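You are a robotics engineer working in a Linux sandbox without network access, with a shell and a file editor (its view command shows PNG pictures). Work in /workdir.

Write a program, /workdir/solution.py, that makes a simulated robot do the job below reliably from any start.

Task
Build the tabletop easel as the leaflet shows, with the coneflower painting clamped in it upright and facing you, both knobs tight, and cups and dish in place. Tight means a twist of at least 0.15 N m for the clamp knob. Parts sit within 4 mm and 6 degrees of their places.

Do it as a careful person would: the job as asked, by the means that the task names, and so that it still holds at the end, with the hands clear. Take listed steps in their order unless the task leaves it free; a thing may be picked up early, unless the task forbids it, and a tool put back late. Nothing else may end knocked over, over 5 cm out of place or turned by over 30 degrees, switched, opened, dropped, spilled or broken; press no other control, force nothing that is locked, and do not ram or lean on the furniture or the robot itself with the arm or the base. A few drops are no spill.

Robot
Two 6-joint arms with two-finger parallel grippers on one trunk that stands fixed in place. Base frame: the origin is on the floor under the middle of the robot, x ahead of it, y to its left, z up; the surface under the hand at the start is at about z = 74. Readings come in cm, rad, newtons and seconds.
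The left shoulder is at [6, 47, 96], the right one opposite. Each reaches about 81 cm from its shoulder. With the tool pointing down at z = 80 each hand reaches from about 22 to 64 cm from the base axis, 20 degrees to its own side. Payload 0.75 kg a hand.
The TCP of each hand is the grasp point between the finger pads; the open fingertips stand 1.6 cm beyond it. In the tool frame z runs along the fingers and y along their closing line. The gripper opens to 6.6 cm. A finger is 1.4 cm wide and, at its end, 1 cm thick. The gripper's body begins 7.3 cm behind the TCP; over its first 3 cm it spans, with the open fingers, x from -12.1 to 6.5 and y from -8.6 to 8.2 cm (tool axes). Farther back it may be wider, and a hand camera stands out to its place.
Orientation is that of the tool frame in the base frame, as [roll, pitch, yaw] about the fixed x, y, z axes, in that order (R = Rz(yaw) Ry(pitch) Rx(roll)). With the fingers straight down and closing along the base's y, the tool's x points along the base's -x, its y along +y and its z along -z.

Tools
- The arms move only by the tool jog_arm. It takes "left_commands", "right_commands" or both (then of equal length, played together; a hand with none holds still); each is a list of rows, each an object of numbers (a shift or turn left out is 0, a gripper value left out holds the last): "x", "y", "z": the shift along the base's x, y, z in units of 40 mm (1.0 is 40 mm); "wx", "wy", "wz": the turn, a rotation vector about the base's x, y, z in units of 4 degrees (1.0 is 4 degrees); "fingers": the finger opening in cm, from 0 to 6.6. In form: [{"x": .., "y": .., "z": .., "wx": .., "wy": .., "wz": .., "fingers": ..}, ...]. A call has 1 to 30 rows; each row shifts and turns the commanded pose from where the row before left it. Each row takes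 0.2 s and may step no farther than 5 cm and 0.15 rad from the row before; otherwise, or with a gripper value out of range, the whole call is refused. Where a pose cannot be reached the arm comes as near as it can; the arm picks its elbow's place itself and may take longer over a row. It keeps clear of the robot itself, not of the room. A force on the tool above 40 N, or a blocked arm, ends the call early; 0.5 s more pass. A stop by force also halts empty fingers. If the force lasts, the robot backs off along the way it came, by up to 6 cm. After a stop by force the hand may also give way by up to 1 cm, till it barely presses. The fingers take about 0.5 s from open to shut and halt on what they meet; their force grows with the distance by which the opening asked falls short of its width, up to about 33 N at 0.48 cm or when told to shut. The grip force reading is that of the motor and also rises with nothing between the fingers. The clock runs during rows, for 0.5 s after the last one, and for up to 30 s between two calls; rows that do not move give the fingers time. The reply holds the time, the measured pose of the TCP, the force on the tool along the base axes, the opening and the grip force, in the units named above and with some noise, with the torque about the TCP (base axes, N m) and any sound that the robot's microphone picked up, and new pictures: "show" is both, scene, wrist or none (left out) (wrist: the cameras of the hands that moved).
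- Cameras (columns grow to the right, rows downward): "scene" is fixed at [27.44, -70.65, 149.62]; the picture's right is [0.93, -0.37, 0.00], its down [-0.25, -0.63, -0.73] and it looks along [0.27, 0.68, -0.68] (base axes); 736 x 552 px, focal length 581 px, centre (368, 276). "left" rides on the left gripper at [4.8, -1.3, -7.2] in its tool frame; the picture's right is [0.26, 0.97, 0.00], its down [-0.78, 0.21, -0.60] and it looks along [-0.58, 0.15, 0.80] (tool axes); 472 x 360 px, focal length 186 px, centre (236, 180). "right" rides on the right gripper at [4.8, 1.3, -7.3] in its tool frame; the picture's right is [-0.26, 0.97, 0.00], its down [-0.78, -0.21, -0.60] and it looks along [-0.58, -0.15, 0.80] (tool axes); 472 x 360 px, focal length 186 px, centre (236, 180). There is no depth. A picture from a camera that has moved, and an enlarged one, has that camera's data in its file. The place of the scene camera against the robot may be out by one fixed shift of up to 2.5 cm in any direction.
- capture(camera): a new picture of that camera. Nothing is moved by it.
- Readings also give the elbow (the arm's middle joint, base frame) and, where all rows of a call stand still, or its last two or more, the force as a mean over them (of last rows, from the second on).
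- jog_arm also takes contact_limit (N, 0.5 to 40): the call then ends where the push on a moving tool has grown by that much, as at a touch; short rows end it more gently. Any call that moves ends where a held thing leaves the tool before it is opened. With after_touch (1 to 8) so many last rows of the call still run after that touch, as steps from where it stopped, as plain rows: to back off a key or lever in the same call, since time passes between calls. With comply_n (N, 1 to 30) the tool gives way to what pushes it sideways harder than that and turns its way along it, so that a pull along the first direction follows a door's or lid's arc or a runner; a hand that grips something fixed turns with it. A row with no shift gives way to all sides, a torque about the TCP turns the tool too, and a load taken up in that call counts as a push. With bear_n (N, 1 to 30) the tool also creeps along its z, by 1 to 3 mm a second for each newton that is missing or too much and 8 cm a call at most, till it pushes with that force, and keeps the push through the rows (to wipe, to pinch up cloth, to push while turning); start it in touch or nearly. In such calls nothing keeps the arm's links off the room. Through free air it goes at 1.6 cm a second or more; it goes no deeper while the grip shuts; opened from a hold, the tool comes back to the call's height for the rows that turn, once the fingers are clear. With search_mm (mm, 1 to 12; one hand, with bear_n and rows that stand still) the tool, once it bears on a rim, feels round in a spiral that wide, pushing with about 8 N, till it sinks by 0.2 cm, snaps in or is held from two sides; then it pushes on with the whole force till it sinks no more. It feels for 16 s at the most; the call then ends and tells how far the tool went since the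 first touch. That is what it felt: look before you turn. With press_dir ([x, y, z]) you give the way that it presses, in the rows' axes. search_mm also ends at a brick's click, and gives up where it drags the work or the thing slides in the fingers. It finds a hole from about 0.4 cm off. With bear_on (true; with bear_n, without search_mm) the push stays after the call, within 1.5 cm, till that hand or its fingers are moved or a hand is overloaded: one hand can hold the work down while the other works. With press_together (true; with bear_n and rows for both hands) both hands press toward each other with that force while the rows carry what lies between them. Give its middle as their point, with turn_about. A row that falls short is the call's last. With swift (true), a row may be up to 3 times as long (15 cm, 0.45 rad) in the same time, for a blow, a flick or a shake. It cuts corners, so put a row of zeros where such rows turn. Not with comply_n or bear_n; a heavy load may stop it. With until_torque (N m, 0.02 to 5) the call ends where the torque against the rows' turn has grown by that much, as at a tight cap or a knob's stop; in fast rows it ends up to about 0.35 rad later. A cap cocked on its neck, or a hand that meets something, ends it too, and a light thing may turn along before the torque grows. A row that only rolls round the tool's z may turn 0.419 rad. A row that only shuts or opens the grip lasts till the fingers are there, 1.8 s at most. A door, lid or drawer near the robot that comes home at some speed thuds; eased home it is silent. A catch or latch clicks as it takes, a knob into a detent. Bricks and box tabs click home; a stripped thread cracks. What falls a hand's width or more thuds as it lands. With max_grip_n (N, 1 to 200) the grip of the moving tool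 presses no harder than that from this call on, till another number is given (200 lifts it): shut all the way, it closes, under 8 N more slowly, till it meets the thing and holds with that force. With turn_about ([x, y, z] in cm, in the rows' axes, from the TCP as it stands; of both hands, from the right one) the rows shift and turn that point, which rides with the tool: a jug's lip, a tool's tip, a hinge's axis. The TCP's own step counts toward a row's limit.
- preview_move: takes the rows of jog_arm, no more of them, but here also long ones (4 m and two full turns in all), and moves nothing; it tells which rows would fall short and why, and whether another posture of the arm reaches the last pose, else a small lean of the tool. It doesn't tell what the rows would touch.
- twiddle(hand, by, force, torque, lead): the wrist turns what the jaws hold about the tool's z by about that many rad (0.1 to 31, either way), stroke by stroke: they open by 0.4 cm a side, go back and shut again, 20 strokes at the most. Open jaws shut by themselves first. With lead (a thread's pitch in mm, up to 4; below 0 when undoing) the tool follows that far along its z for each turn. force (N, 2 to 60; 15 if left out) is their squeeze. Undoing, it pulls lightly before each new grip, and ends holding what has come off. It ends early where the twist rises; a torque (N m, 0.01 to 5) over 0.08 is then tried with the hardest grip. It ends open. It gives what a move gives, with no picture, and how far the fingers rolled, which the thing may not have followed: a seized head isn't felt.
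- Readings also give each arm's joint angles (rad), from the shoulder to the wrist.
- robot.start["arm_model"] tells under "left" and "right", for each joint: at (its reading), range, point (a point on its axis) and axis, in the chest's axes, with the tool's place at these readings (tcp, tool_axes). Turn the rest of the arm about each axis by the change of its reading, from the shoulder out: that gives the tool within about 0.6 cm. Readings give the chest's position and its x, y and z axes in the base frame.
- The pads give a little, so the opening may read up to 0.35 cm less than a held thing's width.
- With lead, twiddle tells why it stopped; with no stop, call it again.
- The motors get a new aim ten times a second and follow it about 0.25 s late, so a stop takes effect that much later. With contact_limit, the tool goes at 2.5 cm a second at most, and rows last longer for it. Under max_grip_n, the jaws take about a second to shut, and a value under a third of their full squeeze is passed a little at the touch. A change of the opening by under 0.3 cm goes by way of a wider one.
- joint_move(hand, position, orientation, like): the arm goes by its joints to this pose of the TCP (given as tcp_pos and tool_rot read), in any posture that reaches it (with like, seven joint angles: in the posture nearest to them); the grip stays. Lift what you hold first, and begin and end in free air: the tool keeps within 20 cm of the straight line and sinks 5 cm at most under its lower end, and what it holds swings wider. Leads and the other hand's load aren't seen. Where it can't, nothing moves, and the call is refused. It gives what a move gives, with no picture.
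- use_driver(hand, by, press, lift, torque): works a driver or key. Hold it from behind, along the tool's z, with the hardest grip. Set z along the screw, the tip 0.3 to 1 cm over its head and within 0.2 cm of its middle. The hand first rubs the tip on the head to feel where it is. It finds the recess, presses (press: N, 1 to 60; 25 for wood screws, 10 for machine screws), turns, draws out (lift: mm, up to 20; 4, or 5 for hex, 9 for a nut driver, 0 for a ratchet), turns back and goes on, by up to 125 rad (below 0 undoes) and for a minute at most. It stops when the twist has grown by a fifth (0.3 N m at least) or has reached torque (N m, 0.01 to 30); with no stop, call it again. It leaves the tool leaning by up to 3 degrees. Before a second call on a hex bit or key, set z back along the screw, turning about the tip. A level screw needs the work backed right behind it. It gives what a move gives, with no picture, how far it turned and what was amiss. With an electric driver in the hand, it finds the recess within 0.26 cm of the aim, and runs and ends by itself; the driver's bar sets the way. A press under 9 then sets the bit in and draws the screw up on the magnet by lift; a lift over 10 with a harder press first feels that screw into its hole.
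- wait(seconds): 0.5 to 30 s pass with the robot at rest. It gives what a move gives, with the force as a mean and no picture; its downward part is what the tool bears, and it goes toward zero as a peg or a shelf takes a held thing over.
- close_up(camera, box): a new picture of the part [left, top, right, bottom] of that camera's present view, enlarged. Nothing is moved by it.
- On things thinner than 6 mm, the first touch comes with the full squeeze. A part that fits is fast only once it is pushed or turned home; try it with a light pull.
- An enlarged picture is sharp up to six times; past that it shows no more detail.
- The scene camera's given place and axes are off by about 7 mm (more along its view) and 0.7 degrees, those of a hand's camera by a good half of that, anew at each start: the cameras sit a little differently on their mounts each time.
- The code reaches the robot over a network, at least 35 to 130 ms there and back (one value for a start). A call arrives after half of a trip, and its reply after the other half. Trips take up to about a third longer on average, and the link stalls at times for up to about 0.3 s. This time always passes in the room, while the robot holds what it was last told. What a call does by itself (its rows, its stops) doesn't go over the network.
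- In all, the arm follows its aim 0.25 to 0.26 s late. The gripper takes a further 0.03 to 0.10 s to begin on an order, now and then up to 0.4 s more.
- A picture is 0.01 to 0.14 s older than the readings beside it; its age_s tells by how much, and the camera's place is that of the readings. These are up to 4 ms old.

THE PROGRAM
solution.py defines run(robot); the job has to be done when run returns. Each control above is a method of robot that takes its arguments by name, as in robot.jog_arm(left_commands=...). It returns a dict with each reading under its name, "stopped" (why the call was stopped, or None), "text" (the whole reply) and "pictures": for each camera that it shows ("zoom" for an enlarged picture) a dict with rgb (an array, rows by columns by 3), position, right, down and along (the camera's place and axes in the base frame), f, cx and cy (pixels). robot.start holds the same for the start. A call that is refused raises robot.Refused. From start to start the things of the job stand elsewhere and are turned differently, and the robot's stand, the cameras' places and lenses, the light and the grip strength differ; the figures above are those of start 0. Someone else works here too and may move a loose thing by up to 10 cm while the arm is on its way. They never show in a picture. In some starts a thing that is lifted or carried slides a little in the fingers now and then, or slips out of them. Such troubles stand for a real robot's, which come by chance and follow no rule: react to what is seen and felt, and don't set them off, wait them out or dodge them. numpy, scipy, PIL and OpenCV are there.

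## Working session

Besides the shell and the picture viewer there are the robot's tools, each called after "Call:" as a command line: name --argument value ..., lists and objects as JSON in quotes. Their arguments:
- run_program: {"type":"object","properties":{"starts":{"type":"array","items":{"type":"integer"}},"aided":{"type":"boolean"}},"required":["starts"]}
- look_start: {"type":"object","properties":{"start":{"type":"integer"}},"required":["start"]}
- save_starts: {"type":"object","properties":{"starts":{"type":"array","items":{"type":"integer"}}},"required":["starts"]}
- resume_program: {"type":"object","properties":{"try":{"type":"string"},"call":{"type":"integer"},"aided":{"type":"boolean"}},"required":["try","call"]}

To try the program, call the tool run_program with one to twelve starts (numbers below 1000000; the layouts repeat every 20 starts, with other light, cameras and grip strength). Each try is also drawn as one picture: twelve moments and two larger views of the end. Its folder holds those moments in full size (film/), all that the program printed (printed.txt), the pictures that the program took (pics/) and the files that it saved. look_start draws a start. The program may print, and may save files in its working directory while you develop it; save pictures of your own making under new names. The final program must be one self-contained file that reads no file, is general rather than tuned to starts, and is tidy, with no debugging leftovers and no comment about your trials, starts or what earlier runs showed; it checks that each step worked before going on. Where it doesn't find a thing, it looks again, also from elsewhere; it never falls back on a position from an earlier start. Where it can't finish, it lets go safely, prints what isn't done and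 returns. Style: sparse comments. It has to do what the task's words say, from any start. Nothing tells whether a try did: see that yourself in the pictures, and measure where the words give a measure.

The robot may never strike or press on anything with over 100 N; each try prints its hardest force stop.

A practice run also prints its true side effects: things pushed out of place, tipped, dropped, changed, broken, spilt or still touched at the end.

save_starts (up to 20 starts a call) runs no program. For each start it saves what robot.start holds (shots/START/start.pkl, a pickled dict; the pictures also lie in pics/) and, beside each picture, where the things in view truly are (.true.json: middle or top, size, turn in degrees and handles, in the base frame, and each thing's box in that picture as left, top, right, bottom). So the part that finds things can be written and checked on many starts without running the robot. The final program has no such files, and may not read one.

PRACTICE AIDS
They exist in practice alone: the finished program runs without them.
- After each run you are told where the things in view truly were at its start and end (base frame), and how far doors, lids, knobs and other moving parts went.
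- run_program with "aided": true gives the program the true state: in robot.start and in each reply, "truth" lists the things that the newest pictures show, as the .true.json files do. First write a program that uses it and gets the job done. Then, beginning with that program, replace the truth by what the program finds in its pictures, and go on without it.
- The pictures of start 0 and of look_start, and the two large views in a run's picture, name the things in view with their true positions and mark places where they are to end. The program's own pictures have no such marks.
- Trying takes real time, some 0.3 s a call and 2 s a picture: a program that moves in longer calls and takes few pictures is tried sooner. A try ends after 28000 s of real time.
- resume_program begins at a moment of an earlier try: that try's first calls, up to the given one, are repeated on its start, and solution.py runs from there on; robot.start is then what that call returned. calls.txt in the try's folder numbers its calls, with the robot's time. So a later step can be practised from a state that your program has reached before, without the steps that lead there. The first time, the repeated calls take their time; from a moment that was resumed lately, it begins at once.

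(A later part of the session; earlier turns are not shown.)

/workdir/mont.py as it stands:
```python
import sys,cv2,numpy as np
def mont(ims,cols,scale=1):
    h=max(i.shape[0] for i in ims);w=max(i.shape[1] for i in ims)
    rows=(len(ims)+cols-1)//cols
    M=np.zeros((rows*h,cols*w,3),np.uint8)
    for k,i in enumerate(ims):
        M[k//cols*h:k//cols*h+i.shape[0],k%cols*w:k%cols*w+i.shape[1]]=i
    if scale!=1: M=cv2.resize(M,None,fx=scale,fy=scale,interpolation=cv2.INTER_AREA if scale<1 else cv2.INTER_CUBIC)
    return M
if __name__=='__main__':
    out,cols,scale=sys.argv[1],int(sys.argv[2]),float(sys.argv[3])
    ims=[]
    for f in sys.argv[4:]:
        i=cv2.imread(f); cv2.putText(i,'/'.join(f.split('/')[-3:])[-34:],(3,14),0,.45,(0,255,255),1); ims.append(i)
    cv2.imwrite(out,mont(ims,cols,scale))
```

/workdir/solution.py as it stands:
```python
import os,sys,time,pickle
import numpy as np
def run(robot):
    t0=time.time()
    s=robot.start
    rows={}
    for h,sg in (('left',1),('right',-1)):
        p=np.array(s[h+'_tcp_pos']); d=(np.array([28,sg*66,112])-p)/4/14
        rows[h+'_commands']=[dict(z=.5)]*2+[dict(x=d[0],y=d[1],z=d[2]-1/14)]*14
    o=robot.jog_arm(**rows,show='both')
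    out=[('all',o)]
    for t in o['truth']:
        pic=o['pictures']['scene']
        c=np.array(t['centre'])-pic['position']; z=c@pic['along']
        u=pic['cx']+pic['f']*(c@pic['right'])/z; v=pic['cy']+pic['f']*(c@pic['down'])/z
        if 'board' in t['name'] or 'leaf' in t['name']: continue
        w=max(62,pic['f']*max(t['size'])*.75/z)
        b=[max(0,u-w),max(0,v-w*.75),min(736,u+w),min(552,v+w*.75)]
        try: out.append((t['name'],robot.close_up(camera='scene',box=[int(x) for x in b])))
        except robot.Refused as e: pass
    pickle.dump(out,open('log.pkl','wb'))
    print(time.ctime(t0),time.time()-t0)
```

View /workdir/v/a.png

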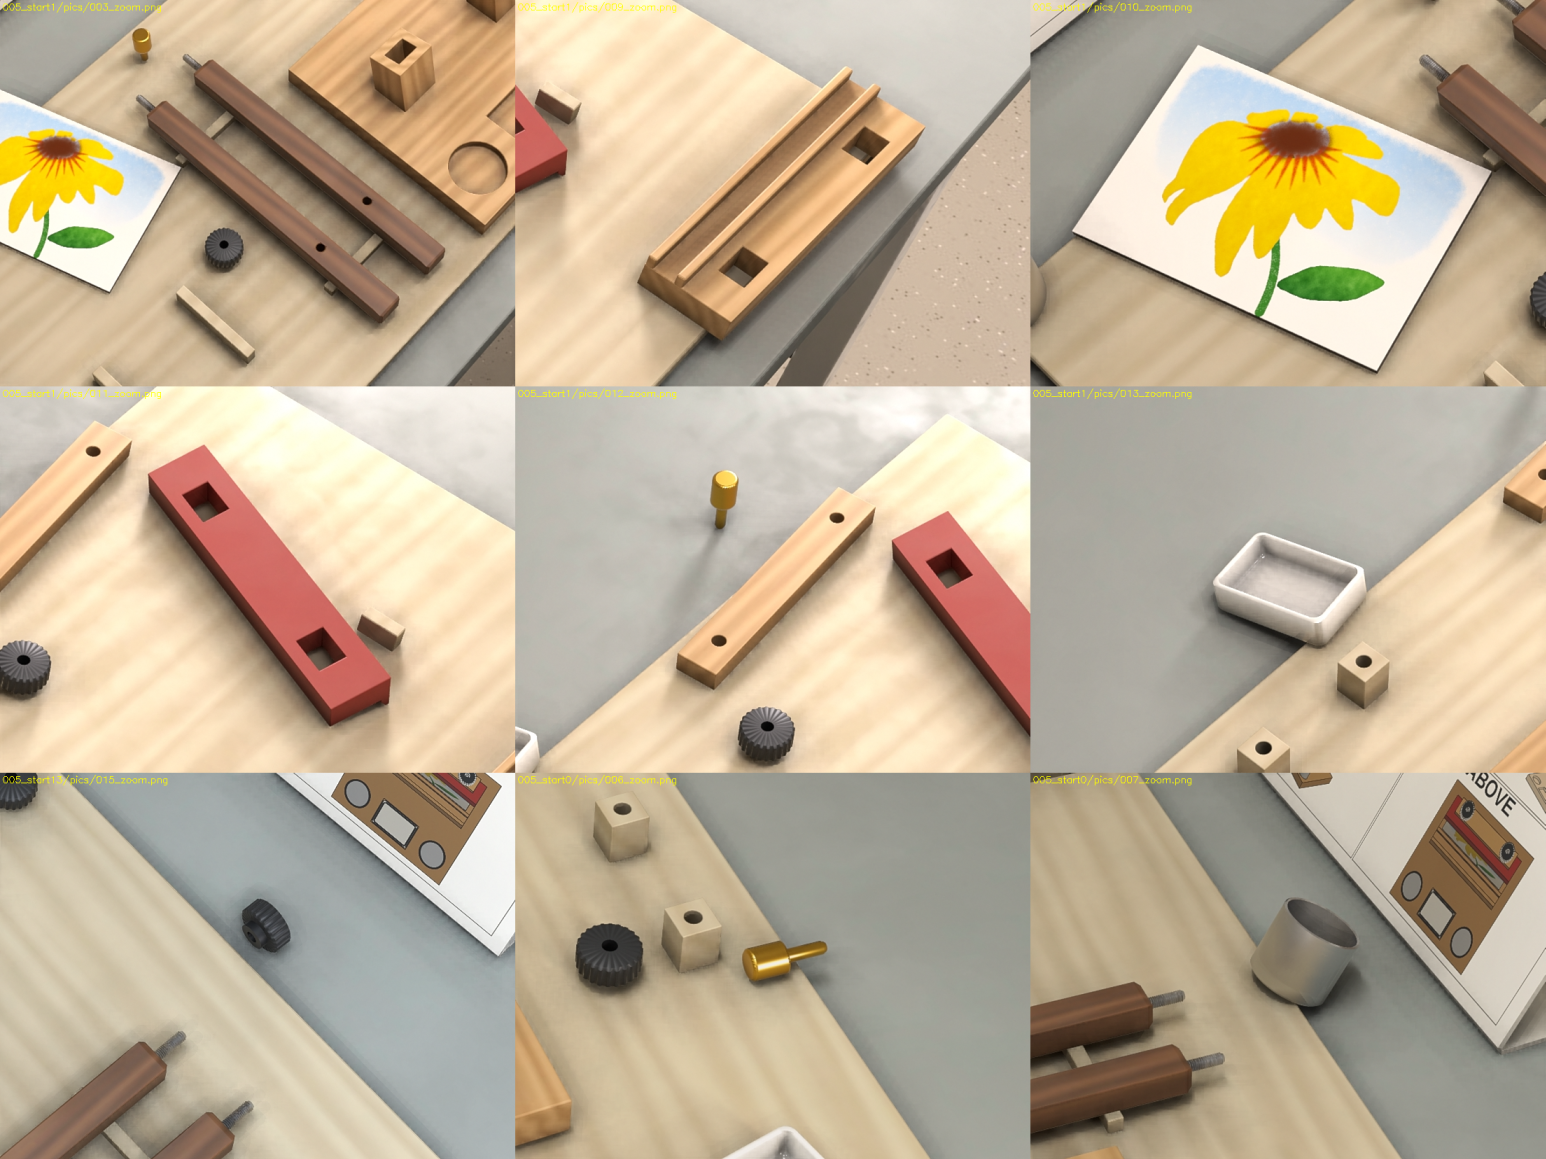

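```bash
mkdir -p /workdir/src; cd /workdir; cat > src/a_geom.py <<'E'
"""Builds the tabletop easel. Lengths are in cm, poses are 4 x 4 matrices in the board's world."""
import itertools

import cv2
import numpy as np
from numpy.linalg import inv, norm
from scipy.spatial import ConvexHull
from scipy.spatial.transform import Rotation

X, Y, Z = np.eye(3)
DEG = np.pi / 180


# ---------------------------------------------------------------- geometry

def unit(v):
    return np.asarray(v, float) / (norm(v, axis=-1, keepdims=True) + 1e-12)


def skew(v):
    return np.array([[0, -v[2], v[1]], [v[2], 0, -v[0]], [-v[1], v[0], 0]])


def rot(vec):
    angle = norm(vec)
    k = skew(vec) / (angle + 1e-12)
    return np.eye(3) + np.sin(angle) * k + (1 - np.cos(angle)) * k @ k


def rotvec(R):
    return Rotation.from_matrix(R[:3, :3]).as_rotvec()


def pose(p=(0, 0, 0), R=np.eye(3)):
    T = np.eye(4)
    T[:3, :3], T[:3, 3] = R, p
    return T


def shift(x=0.0, y=0.0, z=0.0):
    return pose((x, y, z))


def turn(axis, degrees, about=(0, 0, 0)):
    R = rot(unit(axis) * degrees * DEG)
    return pose(about - R @ np.asarray(about, float), R)


def nudge(six):
    return pose(six[:3], rot(six[3:]))


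def offset(T):
    return np.r_[T[:3, 3], rotvec(T)]


def apply(T, points):
    return np.asarray(points, float) @ T[:3, :3].T + T[:3, 3]


def adjoint(T):
    R = T[:3, :3]
    return np.block([[R, skew(T[:3, 3]) @ R], [np.zeros((3, 3)), R]])


def apart(A, B):
    """Distance and angle in degrees between two poses."""
    d = offset(inv(A) @ B)
    return norm(d[:3]), norm(d[3:]) / DEG


def blend(A, B, t):
    d = offset(inv(A) @ B)
    return A @ nudge(d * t)


def swing(a, b):
    """The smallest rotation that takes direction a to direction b."""
    c = np.cross(a, b)
    return rot(unit(c) * np.arctan2(norm(c), np.dot(a, b)))


def heading(T):
    return np.arctan2(T[1, 0] - T[0, 1], T[0, 0] + T[1, 1]) / DEG


def box(xs, ys, zs):
    return np.array(list(itertools.product(xs, ys, zs)), float)


def prism(outline, zs):
    return np.array([(x, y, z) for x, y in outline for z in zs], float)


def lathe(profile, x=0.0, y=0.0, sides=24):
    angles = np.arange(sides) * 2 * np.pi / sides
    grow = 2 / (1 + np.cos(np.pi / sides))
    return np.array([(x + grow * r * np.cos(a), y + grow * r * np.sin(a), z) for r, z in profile for a in angles])


def octagon(hx, hy, cut):
    return [(sx * x, sy * y) for sx in (-1, 1) for sy in (-1, 1) for x, y in ((hx, hy - cut), (hx - cut, hy))]


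class Convex:
    def __init__(self, corners):
        hull = ConvexHull(corners)
        self.corners = corners[hull.vertices]
        planes = hull.equations[np.unique(hull.equations.round(5) + 0.0, axis=0, return_index=True)[1]]
        self.n, self.d = planes[:, :3], planes[:, 3]
        self.centre = (corners.min(0) + corners.max(0)) / 2
        self.radius = norm(corners - self.centre, axis=1).max()
        edges = {}
        for i, (face, others) in enumerate(zip(hull.simplices, hull.neighbors)):
            for k, j in enumerate(others):
                n1, n2 = hull.equations[i, :3], hull.equations[j, :3]
                if n1 @ n2 < 0.9999:
                    edges[tuple(sorted(np.delete(face, k)))] = n1, n2
        self.edges = [(corners[a], corners[b], *edges[a, b]) for a, b in sorted(edges)]

    def depth(self, points):
        """Negative inside; outside, no more than the true distance."""
        return (points @ self.n.T + self.d).max(-1)

    def span(self, eye, rays):
        """Where the rays eye + t * ray enter and leave."""
        rate = rays @ self.n.T
        t = -(self.n @ eye + self.d) / np.where(np.abs(rate) < 1e-9, 1e-9, rate)
        return np.where(rate <= -1e-9, t, -np.inf).max(1), np.where(rate > -1e-9, t, np.inf).min(1)


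class Shape:
    """Convex solids less convex holes, with points along the edges that a camera may see."""

    def __init__(self, solids, holes=(), step=0.15, smooth=False):
        self.solids, self.holes = [Convex(c) for c in solids], [Convex(c) for c in holes]
        self.corners = np.vstack([s.corners for s in self.solids])
        self.centre = (self.corners.min(0) + self.corners.max(0)) / 2
        self.radius = norm(self.corners - self.centre, axis=1).max()
        rows = []
        for piece in self.solids + self.holes:
            for a, b, n1, n2 in piece.edges:
                soft = n1 @ n2 > 0.6
                if not (soft and piece in self.holes):
                    count = int(norm(b - a) / step + 0.437) or 1
                    rows += [np.r_[a + (b - a) * (i + 0.5) / count, unit(b - a), n1, n2, soft or smooth]
                             for i in range(count)]
        rows = np.array(rows)
        P, along, n1 = rows[:, :3], rows[:, 3:6], rows[:, 6:9]
        ring = np.arange(12) * np.pi / 6 + 0.13
        filled = np.mean([self.inside(P + 0.02 * (np.cos(a) * n1 + np.sin(a) * np.cross(along, n1))) for a in ring], 0)
        rows = rows[np.where(rows[:, 12] > 0, filled < 0.55, np.abs(filled - 0.5) > 0.1) & (filled > 0) & (filled < 1)]
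        self.P, self.along, self.n1, self.n2 = np.split(rows[:, :12], 4, axis=1)
        self.soft = rows[:, 12] > 0

    def inside(self, points):
        hit = np.any([s.depth(points) < 0 for s in self.solids], 0)
        for hole in self.holes:
            hit &= hole.depth(points) > -1e-4 if False else hole.depth(points) > 0
        return hit

    def hides(self, eye, points):
        """Which points lie behind this shape as seen from eye (all in the shape's frame)."""
        rays = points - eye
        length = norm(rays, axis=1)
        rays = rays / length[:, None]
        hidden = np.zeros(len(points), bool)
        for solid in self.solids:
            to = solid.centre - eye
            near = np.flatnonzero(~hidden & (to @ to - (rays @ to) ** 2 < solid.radius ** 2))
            if len(near):
                t0, t1 = solid.span(eye, rays[near])
                t0, t1 = np.maximum(t0, 0.3), np.minimum(t1, length[near] - 0.01)
                near, t0, t1 = near[t1 > t0], t0[t1 > t0], t1[t1 > t0]
                through = t1 - t0
                for hole in self.holes if len(near) else ():
                    h0, h1 = hole.span(eye, rays[near])
                    through -= np.maximum(np.minimum(h1, t1) - np.maximum(h0, t0), 0)
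                hidden[near] = through > 0.02
        return hidden


def spread(cm, degrees):
    """A pose covariance from one or three figures each for shift and turn."""
    return np.diag(np.r_[np.broadcast_to(cm, 3), np.broadcast_to(degrees, 3) * DEG] ** 2 + 1e-12)


class Body:
    """A frame that may carry a shape, ride on a parent and be uncertain (cov, in its own axes)."""

    def __init__(self, name, shape=None, local=np.eye(4), parent=None, cov=None):
        self.name, self.shape, self.local, self.parent, self.cov = name, shape, local, parent, cov

    @property
    def T(self):
        return self.local if self.parent is None else self.parent.T @ self.local

    @property
    def centre(self):
        return apply(self.T, self.shape.centre)

    def chain(self):
        return [self] + (self.parent.chain() if self.parent else [])

    def attach(self, parent, cov=None):
        self.local = self.T if parent is None else inv(parent.T) @ self.T
        self.parent, self.cov = parent, cov
E
sed -i 's/hit &= hole.depth(points) > -1e-4 if False else hole.depth(points) > 0/hit \&= hole.depth(points) > 0/' src/a_geom.py
cat > src/c_vision.py <<'E'


# ---------------------------------------------------------------- fitting shapes to pictures

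def stated_pose(picture):
    u, _, vt = np.linalg.svd(np.array([picture['right'], picture['down'], picture['along']], float).T)
    return pose(picture['position'], u @ vt)


class View:
    """A picture and the body that its camera rides on."""

    def __init__(self, picture, camera):
        self.camera, self.f = camera, picture['f']
        self.c = np.array([picture['cx'], picture['cy']]) - 0.5
        self.rgb = np.asarray(picture['rgb'], np.float32)
        self.size = np.array(self.rgb.shape[1::-1])
        self.tone = cv2.GaussianBlur(16 * np.sqrt(self.rgb + 4), (0, 0), 0.6)
        self.maps = {}

    def pixels(self, local):
        return self.f * local[..., :2] / np.maximum(local[..., 2:], 0.1) + self.c

    def project(self, points):
        return self.pixels(apply(inv(self.camera.T), points))

    def within(self, uv, margin=2):
        return np.all((uv > margin) & (uv < self.size - 1 - margin), -1)

    def rays(self, uv):
        flat = (np.asarray(uv, float) - self.c) / self.f
        return np.concatenate([flat, np.ones_like(flat[..., :1])], -1) @ self.camera.T[:3, :3].T

    def on_level(self, uv, z):
        eye, rays = self.camera.T[:3, 3], self.rays(uv)
        return eye + rays * (z - eye[2]) / rays[..., 2:]

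    def sample(self, image, uv):
        flat = np.asarray(uv, np.float32).reshape(-1, 2)
        padded = np.vstack([flat, np.zeros((-len(flat) % 1024, 2), np.float32)]).reshape(-1, 1024, 2)
        values = cv2.remap(image, padded, None, cv2.INTER_LINEAR, borderMode=cv2.BORDER_REPLICATE)
        return values.reshape(-1, *image.shape[2:])[:len(flat)].reshape(*uv.shape[:-1], *image.shape[2:])

    def hidden(self, points, bodies):
        eye, hidden = self.camera.T[:3, 3], np.zeros(len(points), bool)
        rays = unit(points - eye)
        for body in bodies:
            back, to = inv(body.T), body.centre - eye
            near = np.flatnonzero(~hidden & (to @ to - (rays @ to) ** 2 < body.shape.radius ** 2))
            if len(near):
                hidden[near] = body.shape.hides(apply(back, eye), apply(back, points[near]))
        return hidden

    def outline(self, body, blockers, gap=5):
        """Visible edge points of a body: their indices, camera coordinates, pixels and pixel normals."""
        shape, T = body.shape, inv(self.camera.T) @ body.T
        sight = shape.P - inv(T)[:3, 3]
        local = apply(T, shape.P)
        uv = self.pixels(local)
        rim = np.sum(sight * shape.n1, 1) * np.sum(sight * shape.n2, 1) < 0
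        idx = np.flatnonzero((local[:, 2] > 1) & self.within(uv) & (rim | ~shape.soft))
        tangent = self.pixels(local[idx] + 0.01 * shape.along[idx] @ T[:3, :3].T) - uv[idx]
        normal = unit(tangent[:, ::-1] * (1, -1))
        cells = np.c_[uv[idx] // gap, np.arctan2(*normal.T) % np.pi // 0.8, local[idx, 2] // 1.5].astype(int)
        keep = np.unique(cells @ (1, 1000, 10 ** 6, 10 ** 7), return_index=True)[1]
        keep = keep[~self.hidden(apply(body.T, shape.P[idx[keep]]), [body] + [b for b in blockers if b is not body])]
        return idx[keep], local[idx[keep]], uv[idx[keep]], normal[keep]

    def crossings(self, uv, normal, reach):
        """Offsets and strengths of the picture's edges along each normal."""
        steps = np.arange(-reach - 2, reach + 3)
        lines = uv[:, None] + steps[:, None] * normal[:, None]
        side = (normal[:, ::-1] * (1, -1))[:, None]
        strips = np.array([self.sample(self.tone, lines + k * side) for k in (-2, -1, 0, 1, 2)])
        slope = norm(strips[:, :, 2:].mean(0) - strips[:, :, :-2].mean(0), axis=-1) / 2
        askew = norm(strips[3, :, 1:-1] - strips[1, :, 1:-1], axis=-1) / 2
        a, b, c = slope[:, :-2], slope[:, 1:-1], slope[:, 2:]
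        peak = (b > a) & (b >= c) & (askew[:, 1:-1] < 0.5 * b + 1.5) & self.within(lines[:, 2:-2], 1)
        strength = np.where(peak, b ** 2 / (b ** 2 + 5.0 ** 2) * (1 + 0.1 * np.log1p(b)) / 1.4, 0)
        where = steps[2:-2] + 0.5 * (a - c) / np.minimum(a - 2 * b + c, -1e-6) * peak
        best = np.argsort(-strength, axis=1)[:, :3 + reach // 3]
        return np.take_along_axis(where, best, 1), np.take_along_axis(strength, best, 1)

    def edge_maps(self, blur):
        """For each of eight directions, how near a pixel lies to an edge with that normal."""
        if blur not in self.maps:
            dx, dy = (cv2.Sobel(self.tone, -1, *d) / 8 for d in ((1, 0), (0, 1)))
            xx, xy, yy = (cv2.GaussianBlur((a * b).sum(2), (0, 0), 0.8) for a, b in ((dx, dx), (dx, dy), (dy, dy)))
            power, angle = np.hypot(xx - yy, 2 * xy), np.arctan2(2 * xy, xx - yy) / 2
            strength = power / (power + 4.0 ** 2)
            disc = cv2.getStructuringElement(cv2.MORPH_ELLIPSE, (2 * blur + 1,) * 2)
            layers = [strength * np.cos(angle - k * np.pi / 8) ** 12 for k in range(8)]
            layers = [cv2.GaussianBlur(cv2.dilate(m, disc), (0, 0), 0.5 + blur / 2) for m in layers]
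            self.maps[blur] = np.array(layers) - 0.6 * np.mean(layers, 0)
        return self.maps[blur]

    def edge_score(self, uv, normal, blur):
        bins = np.rint(np.arctan2(normal[..., 1], normal[..., 0]) * 8 / np.pi).astype(int) % 8
        at = np.clip(np.rint(uv).astype(int), 0, self.size - 1)
        return self.edge_maps(blur)[bins, at[..., 1], at[..., 0]] * self.within(uv)


def pixel_rates(view, body, local, free):
    """How the pixels of a body's points move with the six coordinates of each free body."""
    x, y, z = local.T
    zero = 0 * z
    by_point = view.f / z[:, None, None] * np.array([[zero + 1, zero, -x / z], [zero, zero + 1, -y / z]]).transpose(2, 0, 1)
    by_twist = np.concatenate([by_point, np.cross(local[:, None], by_point)], 2)
    back = inv(view.camera.T)
    signs = [(b in body.chain()) - (b in view.camera.chain()) for b in free]
    return by_twist @ np.hstack([s * adjoint(back @ b.T) if s else np.zeros((6, 6)) for s, b in zip(signs, free)])


def fit(views, bodies, blockers, free, reaches=(8, 4, 2), search=True):
    """Moves the free bodies until the bodies' edges lie on those in the pictures.
    Returns each body's share of matched edge points, their number, and the free bodies' covariances."""
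    starts = [b.local for b in free]
    prior = np.zeros((6 * len(free),) * 2)
    for k, b in enumerate(free):
        prior[6 * k:6 * k + 6, 6 * k:6 * k + 6] = b.cov
    stiff, info = inv(prior), 0 * prior

    def gather(gap):
        for view in views:
            for body in bodies:
                _, local, uv, normal = view.outline(body, blockers, gap)
                if len(uv):
                    yield view, body, local, uv, normal, pixel_rates(view, body, local, free)

    def move(step):
        for k, b in enumerate(free):
            b.local = b.local @ nudge(step[6 * k:6 * k + 6])

    if search:
        move(coarse_step(list(gather(9)), prior))
    match = {body: (0.0, 0) for body in bodies}
    for reach in reaches:
        sets = list(gather(5))
        if not sets:
            break
        J = np.vstack([np.einsum('ni,nij->nj', s[4], s[5]) for s in sets])
        where, strength = map(np.vstack, zip(*(s[0].crossings(s[3], s[4], reach) for s in sets)))
        noise = np.concatenate([1.0 + (0.02 * s[0].f / s[2][:, 2]) ** 2 for s in sets])
        drift = np.concatenate([offset(inv(s) @ b.local) for s, b in zip(starts, free)])
        step = np.zeros(len(drift))
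        for width in np.geomspace(reach / 2, max(reach / 4, 0.6), 8):
            error = where - (J @ step)[:, None]
            pull = strength * np.exp(-0.5 * (error / width) ** 2)
            trust = pull.sum(1) / (pull.sum(1) + 0.15)
            aim = (pull * where).sum(1) / (pull.sum(1) + 1e-9)
            weighted = J.T * trust / (noise + width ** 2)
            info = weighted @ J
            step = np.linalg.solve(info + stiff, weighted @ aim - stiff @ drift)
        move(step)
        hit = (np.minimum(strength * 2, 1) * np.exp(-0.5 * error ** 2 / noise[:, None])).max(1)
        owner = np.concatenate([[bodies.index(s[1])] * len(s[3]) for s in sets])
        match = {b: (hit[owner == k].sum() / max(np.sum(owner == k), 1), np.sum(owner == k)) for k, b in enumerate(bodies)}
    cov = inv(info / 4 + stiff)
    return match, {b: cov[6 * k:6 * k + 6, 6 * k:6 * k + 6] for k, b in enumerate(free)}


def coarse_step(sets, prior):
    """A random search over the prior for the step that best lays the edges on the pictures' own."""
    random = np.random.default_rng(0)
    root = np.linalg.cholesky(prior)
    best = np.zeros((1, len(prior)))
    if not sets:
        return best[0]
    rates = [s[5] @ root for s in sets]
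    wander = np.sqrt(np.mean(np.concatenate([np.sum(r ** 2, (1, 2)) for r in rates])) / 2)
    total = sum(len(r) for r in rates)
    for scale in (1.3, 0.5, 0.25, 0.12):
        if wander * scale < 1.5:
            break
        blur = int(min(np.ceil(wander * scale / 5), 4))
        tries = np.vstack([best, best[random.integers(len(best), size=900)] + scale * random.normal(size=(900, len(prior)))])
        score = sum(s[0].edge_score(s[3] + np.einsum('nij,tj->tni', r, tries, optimize=True), s[4], blur).sum(1)
                    for s, r in zip(sets, rates)) / total
        best = tries[np.argsort(0.002 * np.sum(tries ** 2, 1) - score)[:12]]
    return root @ best[0]
E
cat > dev.py <<'E'
import pickle,json,sys,os,glob,time
for f in sorted(glob.glob('/workdir/src/[a-x]_*.py')): exec(compile(open(f).read(),f,'exec'))
from mont import mont
np.set_printoptions(precision=3,suppress=True,linewidth=160)
def draw(view,bodies,blockers=(),scale=1,gap=3):
    im=cv2.resize(np.ascontiguousarray(view.rgb[...,::-1]).astype(np.uint8),None,fx=scale,fy=scale,interpolation=cv2.INTER_CUBIC)
    for k,b in enumerate(bodies):
        _,_,uv,n=view.outline(b,blockers,gap)
        col=[(0,255,0),(255,255,0),(255,0,255),(255,0,0),(0,255,255)][k%5]
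        for p in (uv+.5)*scale-.5: im[int(round(p[1])),int(round(p[0]))]=col; im[min(int(round(p[1]))+1,im.shape[0]-1),int(round(p[0]))]=col
    return im
E
cat > t1.py <<'E'
from dev import *
def bp(s,i,pts,z):
    L=pickle.load(open(f'runs/005_start{s}/log.pkl','rb'))
    v=View(L[i][1]['pictures']['zoom'],Body('c',local=stated_pose(L[i][1]['pictures']['zoom'])))
    return v.on_level(np.array(pts,float),z)
# start 13
P=bp(13,1,[(50,766-552),(704,832-552),(104,773-552),(205,773-552),(154,772-552),(379,1027-552),(252,805-552),(357,922-552),(278,993-552),(174,874-552),(329,726-552),(274,668-552),(501,917-552),(445,855-552)],76.5)
print(P-P[0]); print(P[0])
Q=bp(13,1,[(340,591-552),(395,653-552),(346,692-552),(291,631-552),(339,615-552),(371,650-552),(347,668-552),(315,633-552),(519,783-552),(575,847-552)],81); print(Q-P[0])
E
python3 t1.py
```

```text
[[  0.      0.      0.   ]
 [ 19.541 -21.04    0.   ]
 [  1.581  -1.803   0.   ]
 [  4.911  -4.728   0.   ]
 [  3.258  -3.217   0.   ]
 [  3.302 -17.868   0.   ]
 [  5.527  -7.152   0.   ]
 [  5.572 -13.954   0.   ]
 [  1.016 -13.963   0.   ]
 [  0.996  -7.183   0.   ]
 [ 10.4    -6.757   0.   ]
 [ 10.313  -3.19    0.   ]
 [ 10.382 -17.893   0.   ]
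 [ 10.382 -14.33    0.   ]]
[36.476  5.609 76.5  ]
[[ 13.959  -3.281   4.5  ]
 [ 13.894  -6.865   4.5  ]
 [ 11.186  -6.749   4.5  ]
 [ 11.201  -3.214   4.5  ]
 [ 13.216  -4.045   4.5  ]
 [ 13.213  -6.092   4.5  ]
 [ 11.916  -6.001   4.5  ]
 [ 11.914  -3.958   4.5  ]
 [ 14.034 -14.446   4.5  ]
 [ 13.943 -17.951   4.5  ]]
```

```bash
cd /workdir; cat > dims.py <<'E'
from dev import *
def mk_base(d):
    A=shift(d['ax'],0,d['h'])@turn(Y,d['lean'])
    def leaning(hx,hy,y,top,z0):
        c=apply(A,box((-hx,hx),(y-hy,y+hy),(top,))); a=A[:3,2]
        return np.vstack([c,c-np.outer((c[:,2]-z0)/a[2],a)])
    S=[box((-d['lx'],d['lx']),(-d['ly'],d['ly']),(0,d['h']))]+[leaning(d['sx'],d['sy'],s*d['span'],d['top'],d['h']) for s in(-1,1)]
    H=[leaning(d['hx'],d['hy'],s*d['span'],d['top'],d['h']) for s in(-1,1)]
    H+=[lathe([(d['r'],d['h']-d['dep']),(d['r'],d['h'])],d['rx'],s*d['ry']) for s in(-1,1)]+[box((d['dx']-d['dw'],d['dx']+d['dw']),(-d['dl'],d['dl']),(d['h']-d['dep'],d['h']))]
    return Shape(S,H)
def load(run,name,nth=None):
    L=pickle.load(open(run+'/log.pkl','rb')); out=[];k=0
    tr=[t for t in L[0][1]['truth'] if t['name']==name]
    for n,o in L[1:]:
        if n==name:
            if nth is None or nth==k: out.append((o['pictures']['zoom'],tr[k]))
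            k+=1
    return out
def fitdims(mk,d,fixed,cases,rounds=(6,4,3,2,2),sig=0.3):
    keys=[k for k in d if k not in fixed]
    for reach in rounds:
        sh=mk(d); D=[]
        for k in keys:
            e=1e-4*(1 if k!='lean' else 10)
            s2=mk({**d,k:d[k]+e})
            from scipy.spatial import cKDTree
            j=cKDTree(np.c_[s2.P,np.abs(s2.along)*.01]).query(np.c_[sh.P,np.abs(sh.along)*.01])[1]
            dd=(s2.P[j]-sh.P)/e; dd[norm(dd,axis=1)>30]=0
            D.append(dd)
        D=np.array(D)
        H=np.diag([1/(sig*(10 if k=='lean' else 1))**2 for k in keys]); g=np.zeros(len(keys)); ms=[]
        for views,b in cases:
            b.shape=sh
            m,_=fit(views,[b],[],[b],(reach,reach),search=False); ms.append(round(m[b][0],2))
            Js=[];rs=[];ws=[]
            for v in views:
                idx,local,uv,n=v.outline(b,[],3)
                if not len(idx): continue
                Jp=np.einsum('ni,nij->nj',n,pixel_rates(v,b,local,[b]))
                Jd=np.einsum('ni,kni->nk',Jp[:,:3],D[:,idx])
                w,s=v.crossings(uv,n,reach)
                pull=s*np.exp(-.5*(w/(reach/2.5))**2)
                Js.append(np.c_[Jp,Jd]);rs.append((pull*w).sum(1)/(pull.sum(1)+1e-9));ws.append(pull.sum(1)/(pull.sum(1)+.15))
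            J=np.vstack(Js);r=np.concatenate(rs);w=np.concatenate(ws)
            A=(J.T*w)@J; c=(J.T*w)@r; A[:6,:6]+=inv(b.cov)
            K=A[6:,:6]@inv(A[:6,:6])
            H+=A[6:,6:]-K@A[:6,6:]; g+=c[6:]-K@c[:6]
        st=np.linalg.solve(H,g)
        for k,s in zip(keys,st): d[k]+=s*1.3
    sd=np.sqrt(np.diag(inv(H)))
    print(ms,' '.join(f'{k}={d[k]:.3f}' +(f'({s:.2f})' if s>.015 else '') for k,s in zip(keys,sd)))
    return d
E
cat > t1.py <<'E'
from dims import *
d=dict(lx=9.65,ly=10.5,h=1.4,ax=2.1,lean=12,sx=1.5,sy=1.8,span=5.5,top=4.6,hx=.74,hy=1.04,r=2.2,dep=.6,rx=-6.4,ry=7.3,dx=-6.4,dw=2.28,dl=3.4)
cases=[]
t0=time.time(); sh=mk_base(d); print(time.time()-t0,len(sh.P))
for s in (0,1,13,18):
    (p,t),=load(f'runs/005_start{s}','easel base')
    v=View(p,Body('c',local=stated_pose(p)))
    b=Body('base',sh,shift(*t['centre'][:2],75.1)@turn(Z,t['yaw']+90),cov=spread(1.5,1))
    t0=time.time()
    m,_=fit([v],[b],[],[b],(12,8,4)); print(m[b],b.T[:3,3],time.time()-t0)
    cases.append(([v],b))
d=fitdims(mk_base,d,['ly'],cases,(8,6,4,3,3,2,2))
cv2.imwrite('v/a.png',mont([draw(c[0][0],[c[1]]) for c in cases[:2]],2))
E
python3 t1.py
```

```text
0.1390073299407959 2848
(np.float64(0.3984257700905119), np.int64(1229)) [45.306 -5.71  75.971] 1.5168907642364502
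(np.float64(0.5363803350289922), np.int64(1222)) [44.175 -6.6   75.353] 1.2263524532318115
(np.float64(0.7441614170956079), np.int64(1051)) [46.087 -4.946 76.099] 1.5206491947174072
(np.float64(0.7286983072595418), np.int64(1120)) [38.843  8.08  77.787] 1.3472554683685303
[np.float64(0.64), np.float64(0.92), np.float64(0.9), np.float64(0.89)] lx=9.653 h=1.721 ax=2.105 lean=11.431(0.06) sx=1.489 sy=1.785 span=5.510 top=4.131 hx=0.726 hy=1.022 r=2.191 dep=0.700 rx=-6.362 ry=7.214 dx=-6.369 dw=2.286 dl=3.395
```

View /workdir/v/a.png

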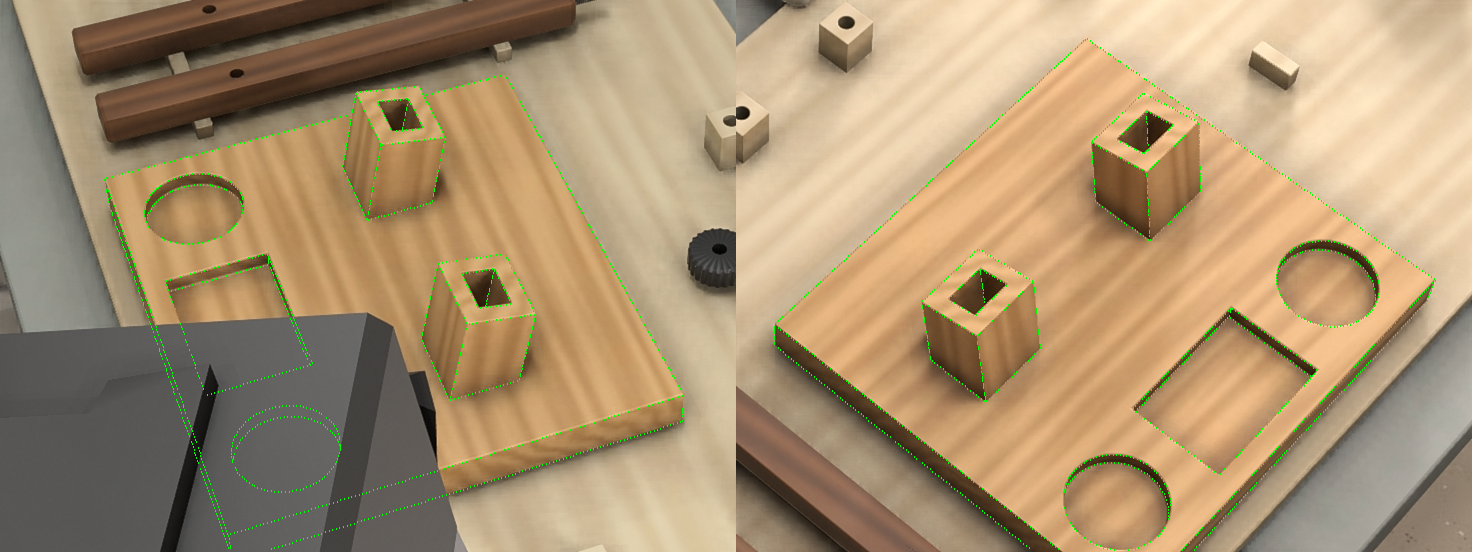

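```bash
cd /workdir; cat >> dims.py <<'E'
DB=dict(lx=9.65,ly=10.5,h=1.72,ax=2.105,lean=11.5,sx=1.49,sy=1.785,span=5.5,top=4.13,hx=.727,hy=1.022,r=2.19,dep=.7,rx=-6.365,ry=7.21,dx=-6.365,dw=2.286,dl=3.395)
def mk_upright(d):
    e=d['e']
    body=np.vstack([prism(octagon(d['hx'],d['hy'],d['c']),(e,d['L']-e)),prism(octagon(d['hx']-e,d['hy']-e,d['c']*.6),(0,d['L']))])
    return Shape([body,lathe([(d['rs'],d['L']),(d['rs'],d['Lt'])])],[apply(shift(z=d['zh'])@turn(Y,90),lathe([(d['rh'],-d['hx']),(d['rh'],d['hx'])]))])
def slots(d,z0,z1): return [box((-d['hx'],d['hx']),(s*d['span']-d['hy'],s*d['span']+d['hy']),(z0,z1)) for s in(-1,1)]
def mk_ledge(d):
    ys=(-d['ly'],d['ly'])
    return Shape([box((d['x0'],d['x1']),ys,(0,d['t'])),box((d['x0'],d['a1']),ys,(d['t'],d['ta'])),box((d['b0'],d['b1']),ys,(d['t'],d['tb']))],slots(d,0,d['t']))
def mk_clamp(d):
    ys=(-d['ly'],d['ly'])
    return Shape([box((d['x0'],d['x1']),ys,(0,d['t'])),box((d['x0'],d['a1']),ys,(-d['ta'],0))],slots(d,0,d['t']))
def mk_rail(d):
    return Shape([box((-d['lx'],d['lx']),(-d['ly'],d['ly']),(0,d['t']))],[lathe([(d['r'],0),(d['r'],d['t'])],0,s*d['span']) for s in(-1,1)])
def mk_peg(d):
    return Shape([lathe([(d['R']-d['c'],0),(d['R'],d['c']),(d['R'],d['H']-d['c']),(d['R']-d['c'],d['H'])]),lathe([(d['r']-d['e'],d['H']-3.5),(d['r'],d['H']-3.5+d['e']),(d['r'],0)])])
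def mk_knob(d):
    return Shape([lathe([(d['R']-d['c'],d['h']),(d['R'],d['h']+d['c']),(d['R'],d['H']-d['c']),(d['R']-d['c'],d['H'])]),lathe([(d['r'],0),(d['r'],d['h'])])],[lathe([(d['rh'],0),(d['rh'],d['H'])])])
def mk_cup(d):
    return Shape([lathe([(d['R']-d['c'],0),(d['R'],d['c']),(d['R'],d['H'])])],[lathe([(d['r'],.3),(d['r'],d['H'])])])
def mk_dish(d):
    return Shape([prism(octagon(d['hx'],d['hy'],d['c']),(0,d['H']))],[box((-d['hx']+d['w'],d['hx']-d['w']),(-d['hy']+d['w'],d['hy']-d['w']),(d['f'],d['H']))])
CAM={}
def cam(s):
    if s not in CAM:
        (p,t),=load(f'runs/005_start{s}','easel base')
        c=Body('c',local=stated_pose(p),cov=spread(1.5,.7)); v=View(p,c)
        b=Body('base',mk_base(DB),shift(*t['centre'][:2],75.1)@turn(Z,t['yaw']+90),cov=spread(.03,(.02,.02,.3)))
        fit([v],[b],[],[c,b],(12,8,4,2)); CAM[s]=c
    return CAM[s]
def run(name,mk,d,fixed,R0,starts=(0,1,13,18),alts=(np.eye(4),),show=2,cov=(.25,2),rounds=(8,6,4,3,3,2,2),only=None):
    sh=mk(d); cases=[]
    for s in starts:
        for k,(p,t) in enumerate(load(f'runs/005_start{s}',name)):
            if only and (s,k) not in only: continue
            v=View(p,cam(s)); best=None
            for a in alts:
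                b=Body(name,sh,pose(t['centre'])@turn(Z,t['yaw']+90)@(a(t) if callable(a) else a)@R0@pose(-sh.centre),cov=spread(*cov))
                m,_=fit([v],[b],[],[b],(12,8,4))
                if best is None or m[b][0]>best[0]: best=(m[b][0],b)
            cases.append(([v],best[1]))
    d=fitdims(mk,d,fixed,cases,rounds)
    ims=[]
    for vs,b in cases:
        im=draw(vs[0],[b],gap=5); uv=vs[0].project(apply(b.T,b.shape.corners)); lo=np.maximum(uv.min(0)-15,0).astype(int); hi=(uv.max(0)+15).astype(int)
        im=im[lo[1]:hi[1],lo[0]:hi[0]]; k=min(500/im.shape[1],375/im.shape[0],2.5); ims.append(cv2.resize(im,None,fx=k,fy=k))
    return ims,cases
E
sed -i 's/ms.append(round(m\[b\]\[0\],2))/ms.append(round(float(m[b][0]),2))/' dims.py
cat > t1.py <<'E'
from dims import *
I=np.eye(4); ims=[]
tilts=[lambda t:turn(Y,t['tilt']),lambda t:turn(Y,-t['tilt'])]
i,_=run('easel upright',mk_upright,dict(hx=.7,hy=1.,c=.22,e=.12,L=23.4,Lt=25.4,rs=.29,zh=6.3,rh=.33),['Lt'],turn(Y,90)); ims+=i[2:3]
i,_=run('easel ledge',mk_ledge,dict(ly=8.8,x0=-3.7,x1=1.4,t=1.6,a1=-3.25,ta=2.3,b0=-1.85,b1=-1.45,tb=2.1,hx=.76,hy=1.08,span=5.5),['ly'],I,starts=(1,13,18)); ims+=i[:1]
i,_=run('top clamp',mk_clamp,dict(ly=8.8,x0=-1.8,x1=1.6,t=1.6,a1=-1.4,ta=.7,hx=.76,hy=1.08,span=5.5),['ly'],I,alts=tilts,starts=(1,13,18)); ims+=i[:1]
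i,_=run('head rail',mk_rail,dict(lx=1.2,ly=7.5,t=1.2,r=.36,span=5.5),['ly'],I); ims+=i[1:2]
i,_=run('stop peg',mk_peg,dict(R=.7,c=.12,H=1.8,r=.29,e=.1),['R'],I,only=[(1,0),(1,1),(18,0),(18,1)]); ims+=i[1:2]
i,_=run('clamp knob',mk_knob,dict(R=1.35,c=.1,h=.5,H=1.6,r=.75,rh=.3),['R'],I,only=[(0,0),(1,0),(1,1),(13,0),(18,0),(18,1)]); ims+=i[1:2]
i,_=run('water cup',mk_cup,dict(R=2.1,c=.15,H=3.6,r=1.9),['R'],I,only=[(0,0),(1,0),(1,1),(13,0),(13,1),(18,0),(18,1)]); ims+=i[1:2]
i,_=run('porcelain dish',mk_dish,dict(hx=2.2,hy=3.3,c=.3,H=1.8,w=.35,f=.3),['hy'],I,starts=(0,13)); ims+=i[:2]
cv2.imwrite('v/a.png',mont(ims,3))
E
time python3 t1.py
```

```text
[0.85, 0.86, 0.93, 0.9, 0.94, 0.94, 0.93, 0.91] hx=0.686(0.02) hy=1.020 c=0.078(0.03) e=0.094(0.02) L=23.275(0.02) rs=0.277 zh=6.509 rh=0.333
[0.92, 0.92, 0.96] x0=-3.607 x1=1.501 t=1.583 a1=-3.156 ta=2.287(0.02) b0=-1.907 b1=-1.443 tb=2.256(0.02) hx=0.769 hy=1.070 span=5.510
[0.94, 0.9, 0.96] x0=-1.891 x1=1.495 t=1.603 a1=-1.693(0.30) ta=0.724(0.06) hx=0.773 hy=1.078 span=5.517
[0.98, 0.96, 0.97, 0.97] lx=1.190 t=1.165 r=0.387 span=5.514
[0.9, 0.87, 0.78, 0.87] c=0.013 H=1.479(0.03) r=0.280 e=0.179(0.07)
[0.77, 0.57, 0.65, 0.61, 0.57, 0.59] c=0.098(0.02) h=0.385(0.08) H=1.508(0.08) r=0.750(0.30) rh=0.324
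[0.69, 0.81, 0.83, 0.84, 0.8, 0.81, 0.86] c=0.223(0.07) H=3.558(0.06) r=2.097
[0.77, 0.79] hx=2.203 c=0.301 H=1.527 w=0.279 f=-0.034(0.30)
real	0m50.467s
user	0m56.514s
sys	0m4.350s
```

View /workdir/v/a.png

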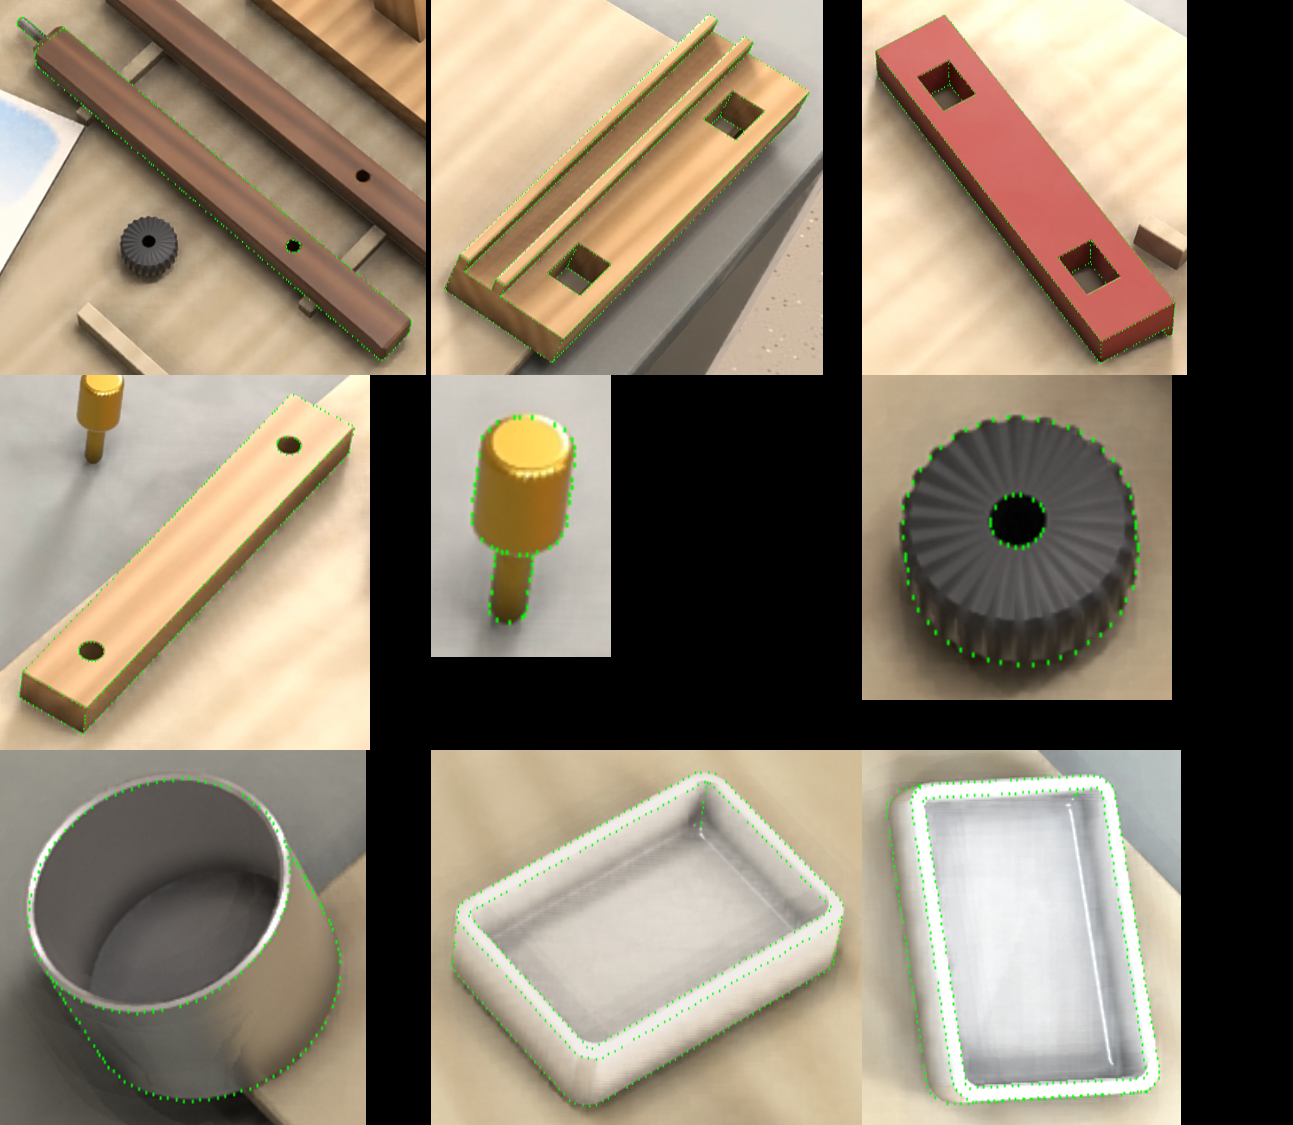

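```bash
cd /workdir
cat > exp_cal.py <<'E'

import pickle
class Kin:
    def __init__(s,robot,side):
        s.side=side; s.sg=np.array([1,1,1,1,1,1.]) if side=='right' else np.array([-1,1,1,-1,1,-1.])
        s.o=np.array([6,47 if side=='left' else -47,96.])
    def fk(s,q):
        T=pose(s.o,rot(Z*q[0])@rot(Y*q[1]))@pose((5.955,0,30),rot(Y*(q[2]-np.pi/2)))@pose((30,0,0),rot(X*q[3])@rot(Y*q[4])@rot(X*q[5]))
        return T@pose((19.97,0,0),rot(Y*np.pi/2))
    def ik(s,T):
        w=T[:3,3]-19.97*T[:3,2]-s.o; r=np.hypot(*w[:2]); D=norm(w); L=np.hypot(5.955,30); off=np.arctan2(5.955,30)
        c=(D*D-L*L-900)/(60*L)
        if abs(c)>1: return None
        b=np.arccos(c); a=np.arctan2(r,w[2])-np.arctan2(30*np.sin(b),L+30*c)-off; e=b+off; y=np.arctan2(w[1],w[0])
        M=(rot(Z*y)@rot(Y*(a+e-np.pi/2))).T@T[:3,:3]@rot(-Y*np.pi/2)
        q=np.array([y,a,e,np.arctan2(M[1,0],-M[2,0]),np.arccos(M[0,0]),np.arctan2(M[0,1],M[0,2])])
        return q
    def ok(s,q): return q is not None and q[1]<1.2 and .35<q[2]<2.6 and abs(q[3])<2.6 and .25<q[4]<2.1 and abs(q[5])<2.9
    def read(s,o): return np.delete(o[s.side+'_joint angles'],2)*s.sg
def tcp(o,side): return pose(o[side+'_tcp_pos'],Rotation.from_euler('xyz',o[side+'_tool_rot']).as_matrix())
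def run(robot):
    LOG=[]; s=robot.start; K={h:Kin(robot,h) for h in('left','right')}
    cmd={h:tcp(s,h) for h in K}
    def go(h,q,tag,show='wrist',fingers=None):
        k=K[h]; q0=k.ik(cmd[h]); n=1
        while True:
            Ts=[k.fk(q0+(q-q0)*t) for t in np.linspace(0,1,n+1)]
            if all(apart(a,b)[0]<3.5 and apart(a,b)[1]<8 for a,b in zip(Ts,Ts[1:])): break
            n+=1
        rows=[]; Ts[0]=cmd[h]
        for a,b in zip(Ts,Ts[1:]):
            r=dict(zip(('x','y','z','wx','wy','wz'),map(float,np.r_[(b-a)[:3,3]/4,rotvec(b[:3,:3]@a[:3,:3].T)/DEG/4])))
            if fingers is not None: r['fingers']=fingers
            rows.append(r)
        rows+=[{}]*2
        while rows:
            o=robot.jog_arm(**{h+'_commands':rows[:30]},show=show if len(rows)<=30 else 'none'); rows=rows[30:]
            if o['stopped']: print(tag,o['stopped'][:100]); break
        cmd[h]=tcp(o,h) if o['stopped'] else Ts[-1]
        LOG.append((tag,h,q,cmd[h],o)); return o
    base=np.array([t['centre'] for t in s['truth'] if t['name']=='easel base'][0])
    down=rot(Y*np.pi)
    park={h:K[h].ik(pose((30,sg*45,112),down)) for h,sg in(('left',1),('right',-1))}
    for h in K: go(h,K[h].ik(shift(z=5)@cmd[h]),'up','none'); go(h,park[h],'park')
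    rng=np.random.default_rng(int(base[0]*10))
    hull=box((-12,6.5),(-8.6,8.6),(-12,-7.3)); hull=np.vstack([hull,[[0,0,2]]])
    for h,sg in(('left',1),('right',-1)):
        k=K[h]; qs=[]
        while len(qs)<28:
            p=np.array([rng.uniform(26,52),base[1]+sg*rng.uniform(-6,28),rng.uniform(86,106)])
            look=unit(base+rng.normal(size=3)*(5,5,0)-p)
            R=rot(look*rng.uniform(-np.pi,np.pi))@swing(unit((-.3,0,.95)),look)
            T=pose(p,R); q=k.ik(T)
            if k.ok(q) and apply(T,hull)[:,2].min()>85 and apply(T,hull)[:,0].min()>14: qs.append(q)
        cur=park[h]
        while qs:
            def clear(q): return all(apply(k.fk(cur+(q-cur)*t),hull)[:,2].min()>84.5 for t in np.linspace(0,1,15))
            i=min(range(len(qs)),key=lambda i:norm(qs[i]-cur)+100*(not clear(qs[i]))); q=qs.pop(i)
            if clear(q): cur=q; go(h,cur,'pose')
        mid=k.ik(shift(z=0)@pose((35,base[1]+sg*15,108),down)); go(h,mid,'pose')
        cur=k.ik(pose((base[0]-4,base[1]+sg*10,93),rot(X*-sg*.4)@down)); go(h,cur,'pose')
        if h=='right':
            for j in range(6):
                for a in (.02,.04,.03,.02,.01,0,-.02,0): go(h,cur+np.eye(6)[j]*a*(1 if j<2 else 2),'j%d'%j)
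        for g in (6.6,5,3.5,2,1,0,6.6): go(h,cur,'gap',fingers=g)
        go(h,mid,'pose','none'); go(h,park[h],'park','none')
    sc=s['pictures']['scene']; k=K['right']
    for ax in (Y,X,-X,-Z):
        best=None
        for _ in range(3000):
            p=np.array([rng.uniform(35,50),rng.uniform(-25,-5),rng.uniform(100,112)])
            d=unit(np.array(sc['position'])-p); R=rot(d*rng.uniform(-np.pi,np.pi))@swing(ax,d); T=pose(p,R); q=k.ik(T)
            if k.ok(q) and apply(T,hull)[:,2].min()>90 and (best is None or norm(q[3:]-(0,1,0))<norm(best[3:]-(0,1,0))): best=q
        if best is None: continue
        o=go('right',best,'shape','none')
        u=View(sc,Body('c',local=stated_pose(sc))).project(apply(tcp(o,'right'),(-2,0,-8))); w=sc['f']*22/norm(np.array(sc['position'])-tcp(o,'right')[:3,3])
        z=robot.close_up(camera='scene',box=[int(x) for x in (max(u[0]-w,0),max(u[1]-.75*w,0),min(u[0]+w,736),min(u[1]+.75*w,552))]); o['pictures']=z['pictures']
    pickle.dump((s,LOG),open('log.pkl','wb'))
E
cat src/a_geom.py src/c_vision.py exp_cal.py > solution.py
```

```text
(no output)
```

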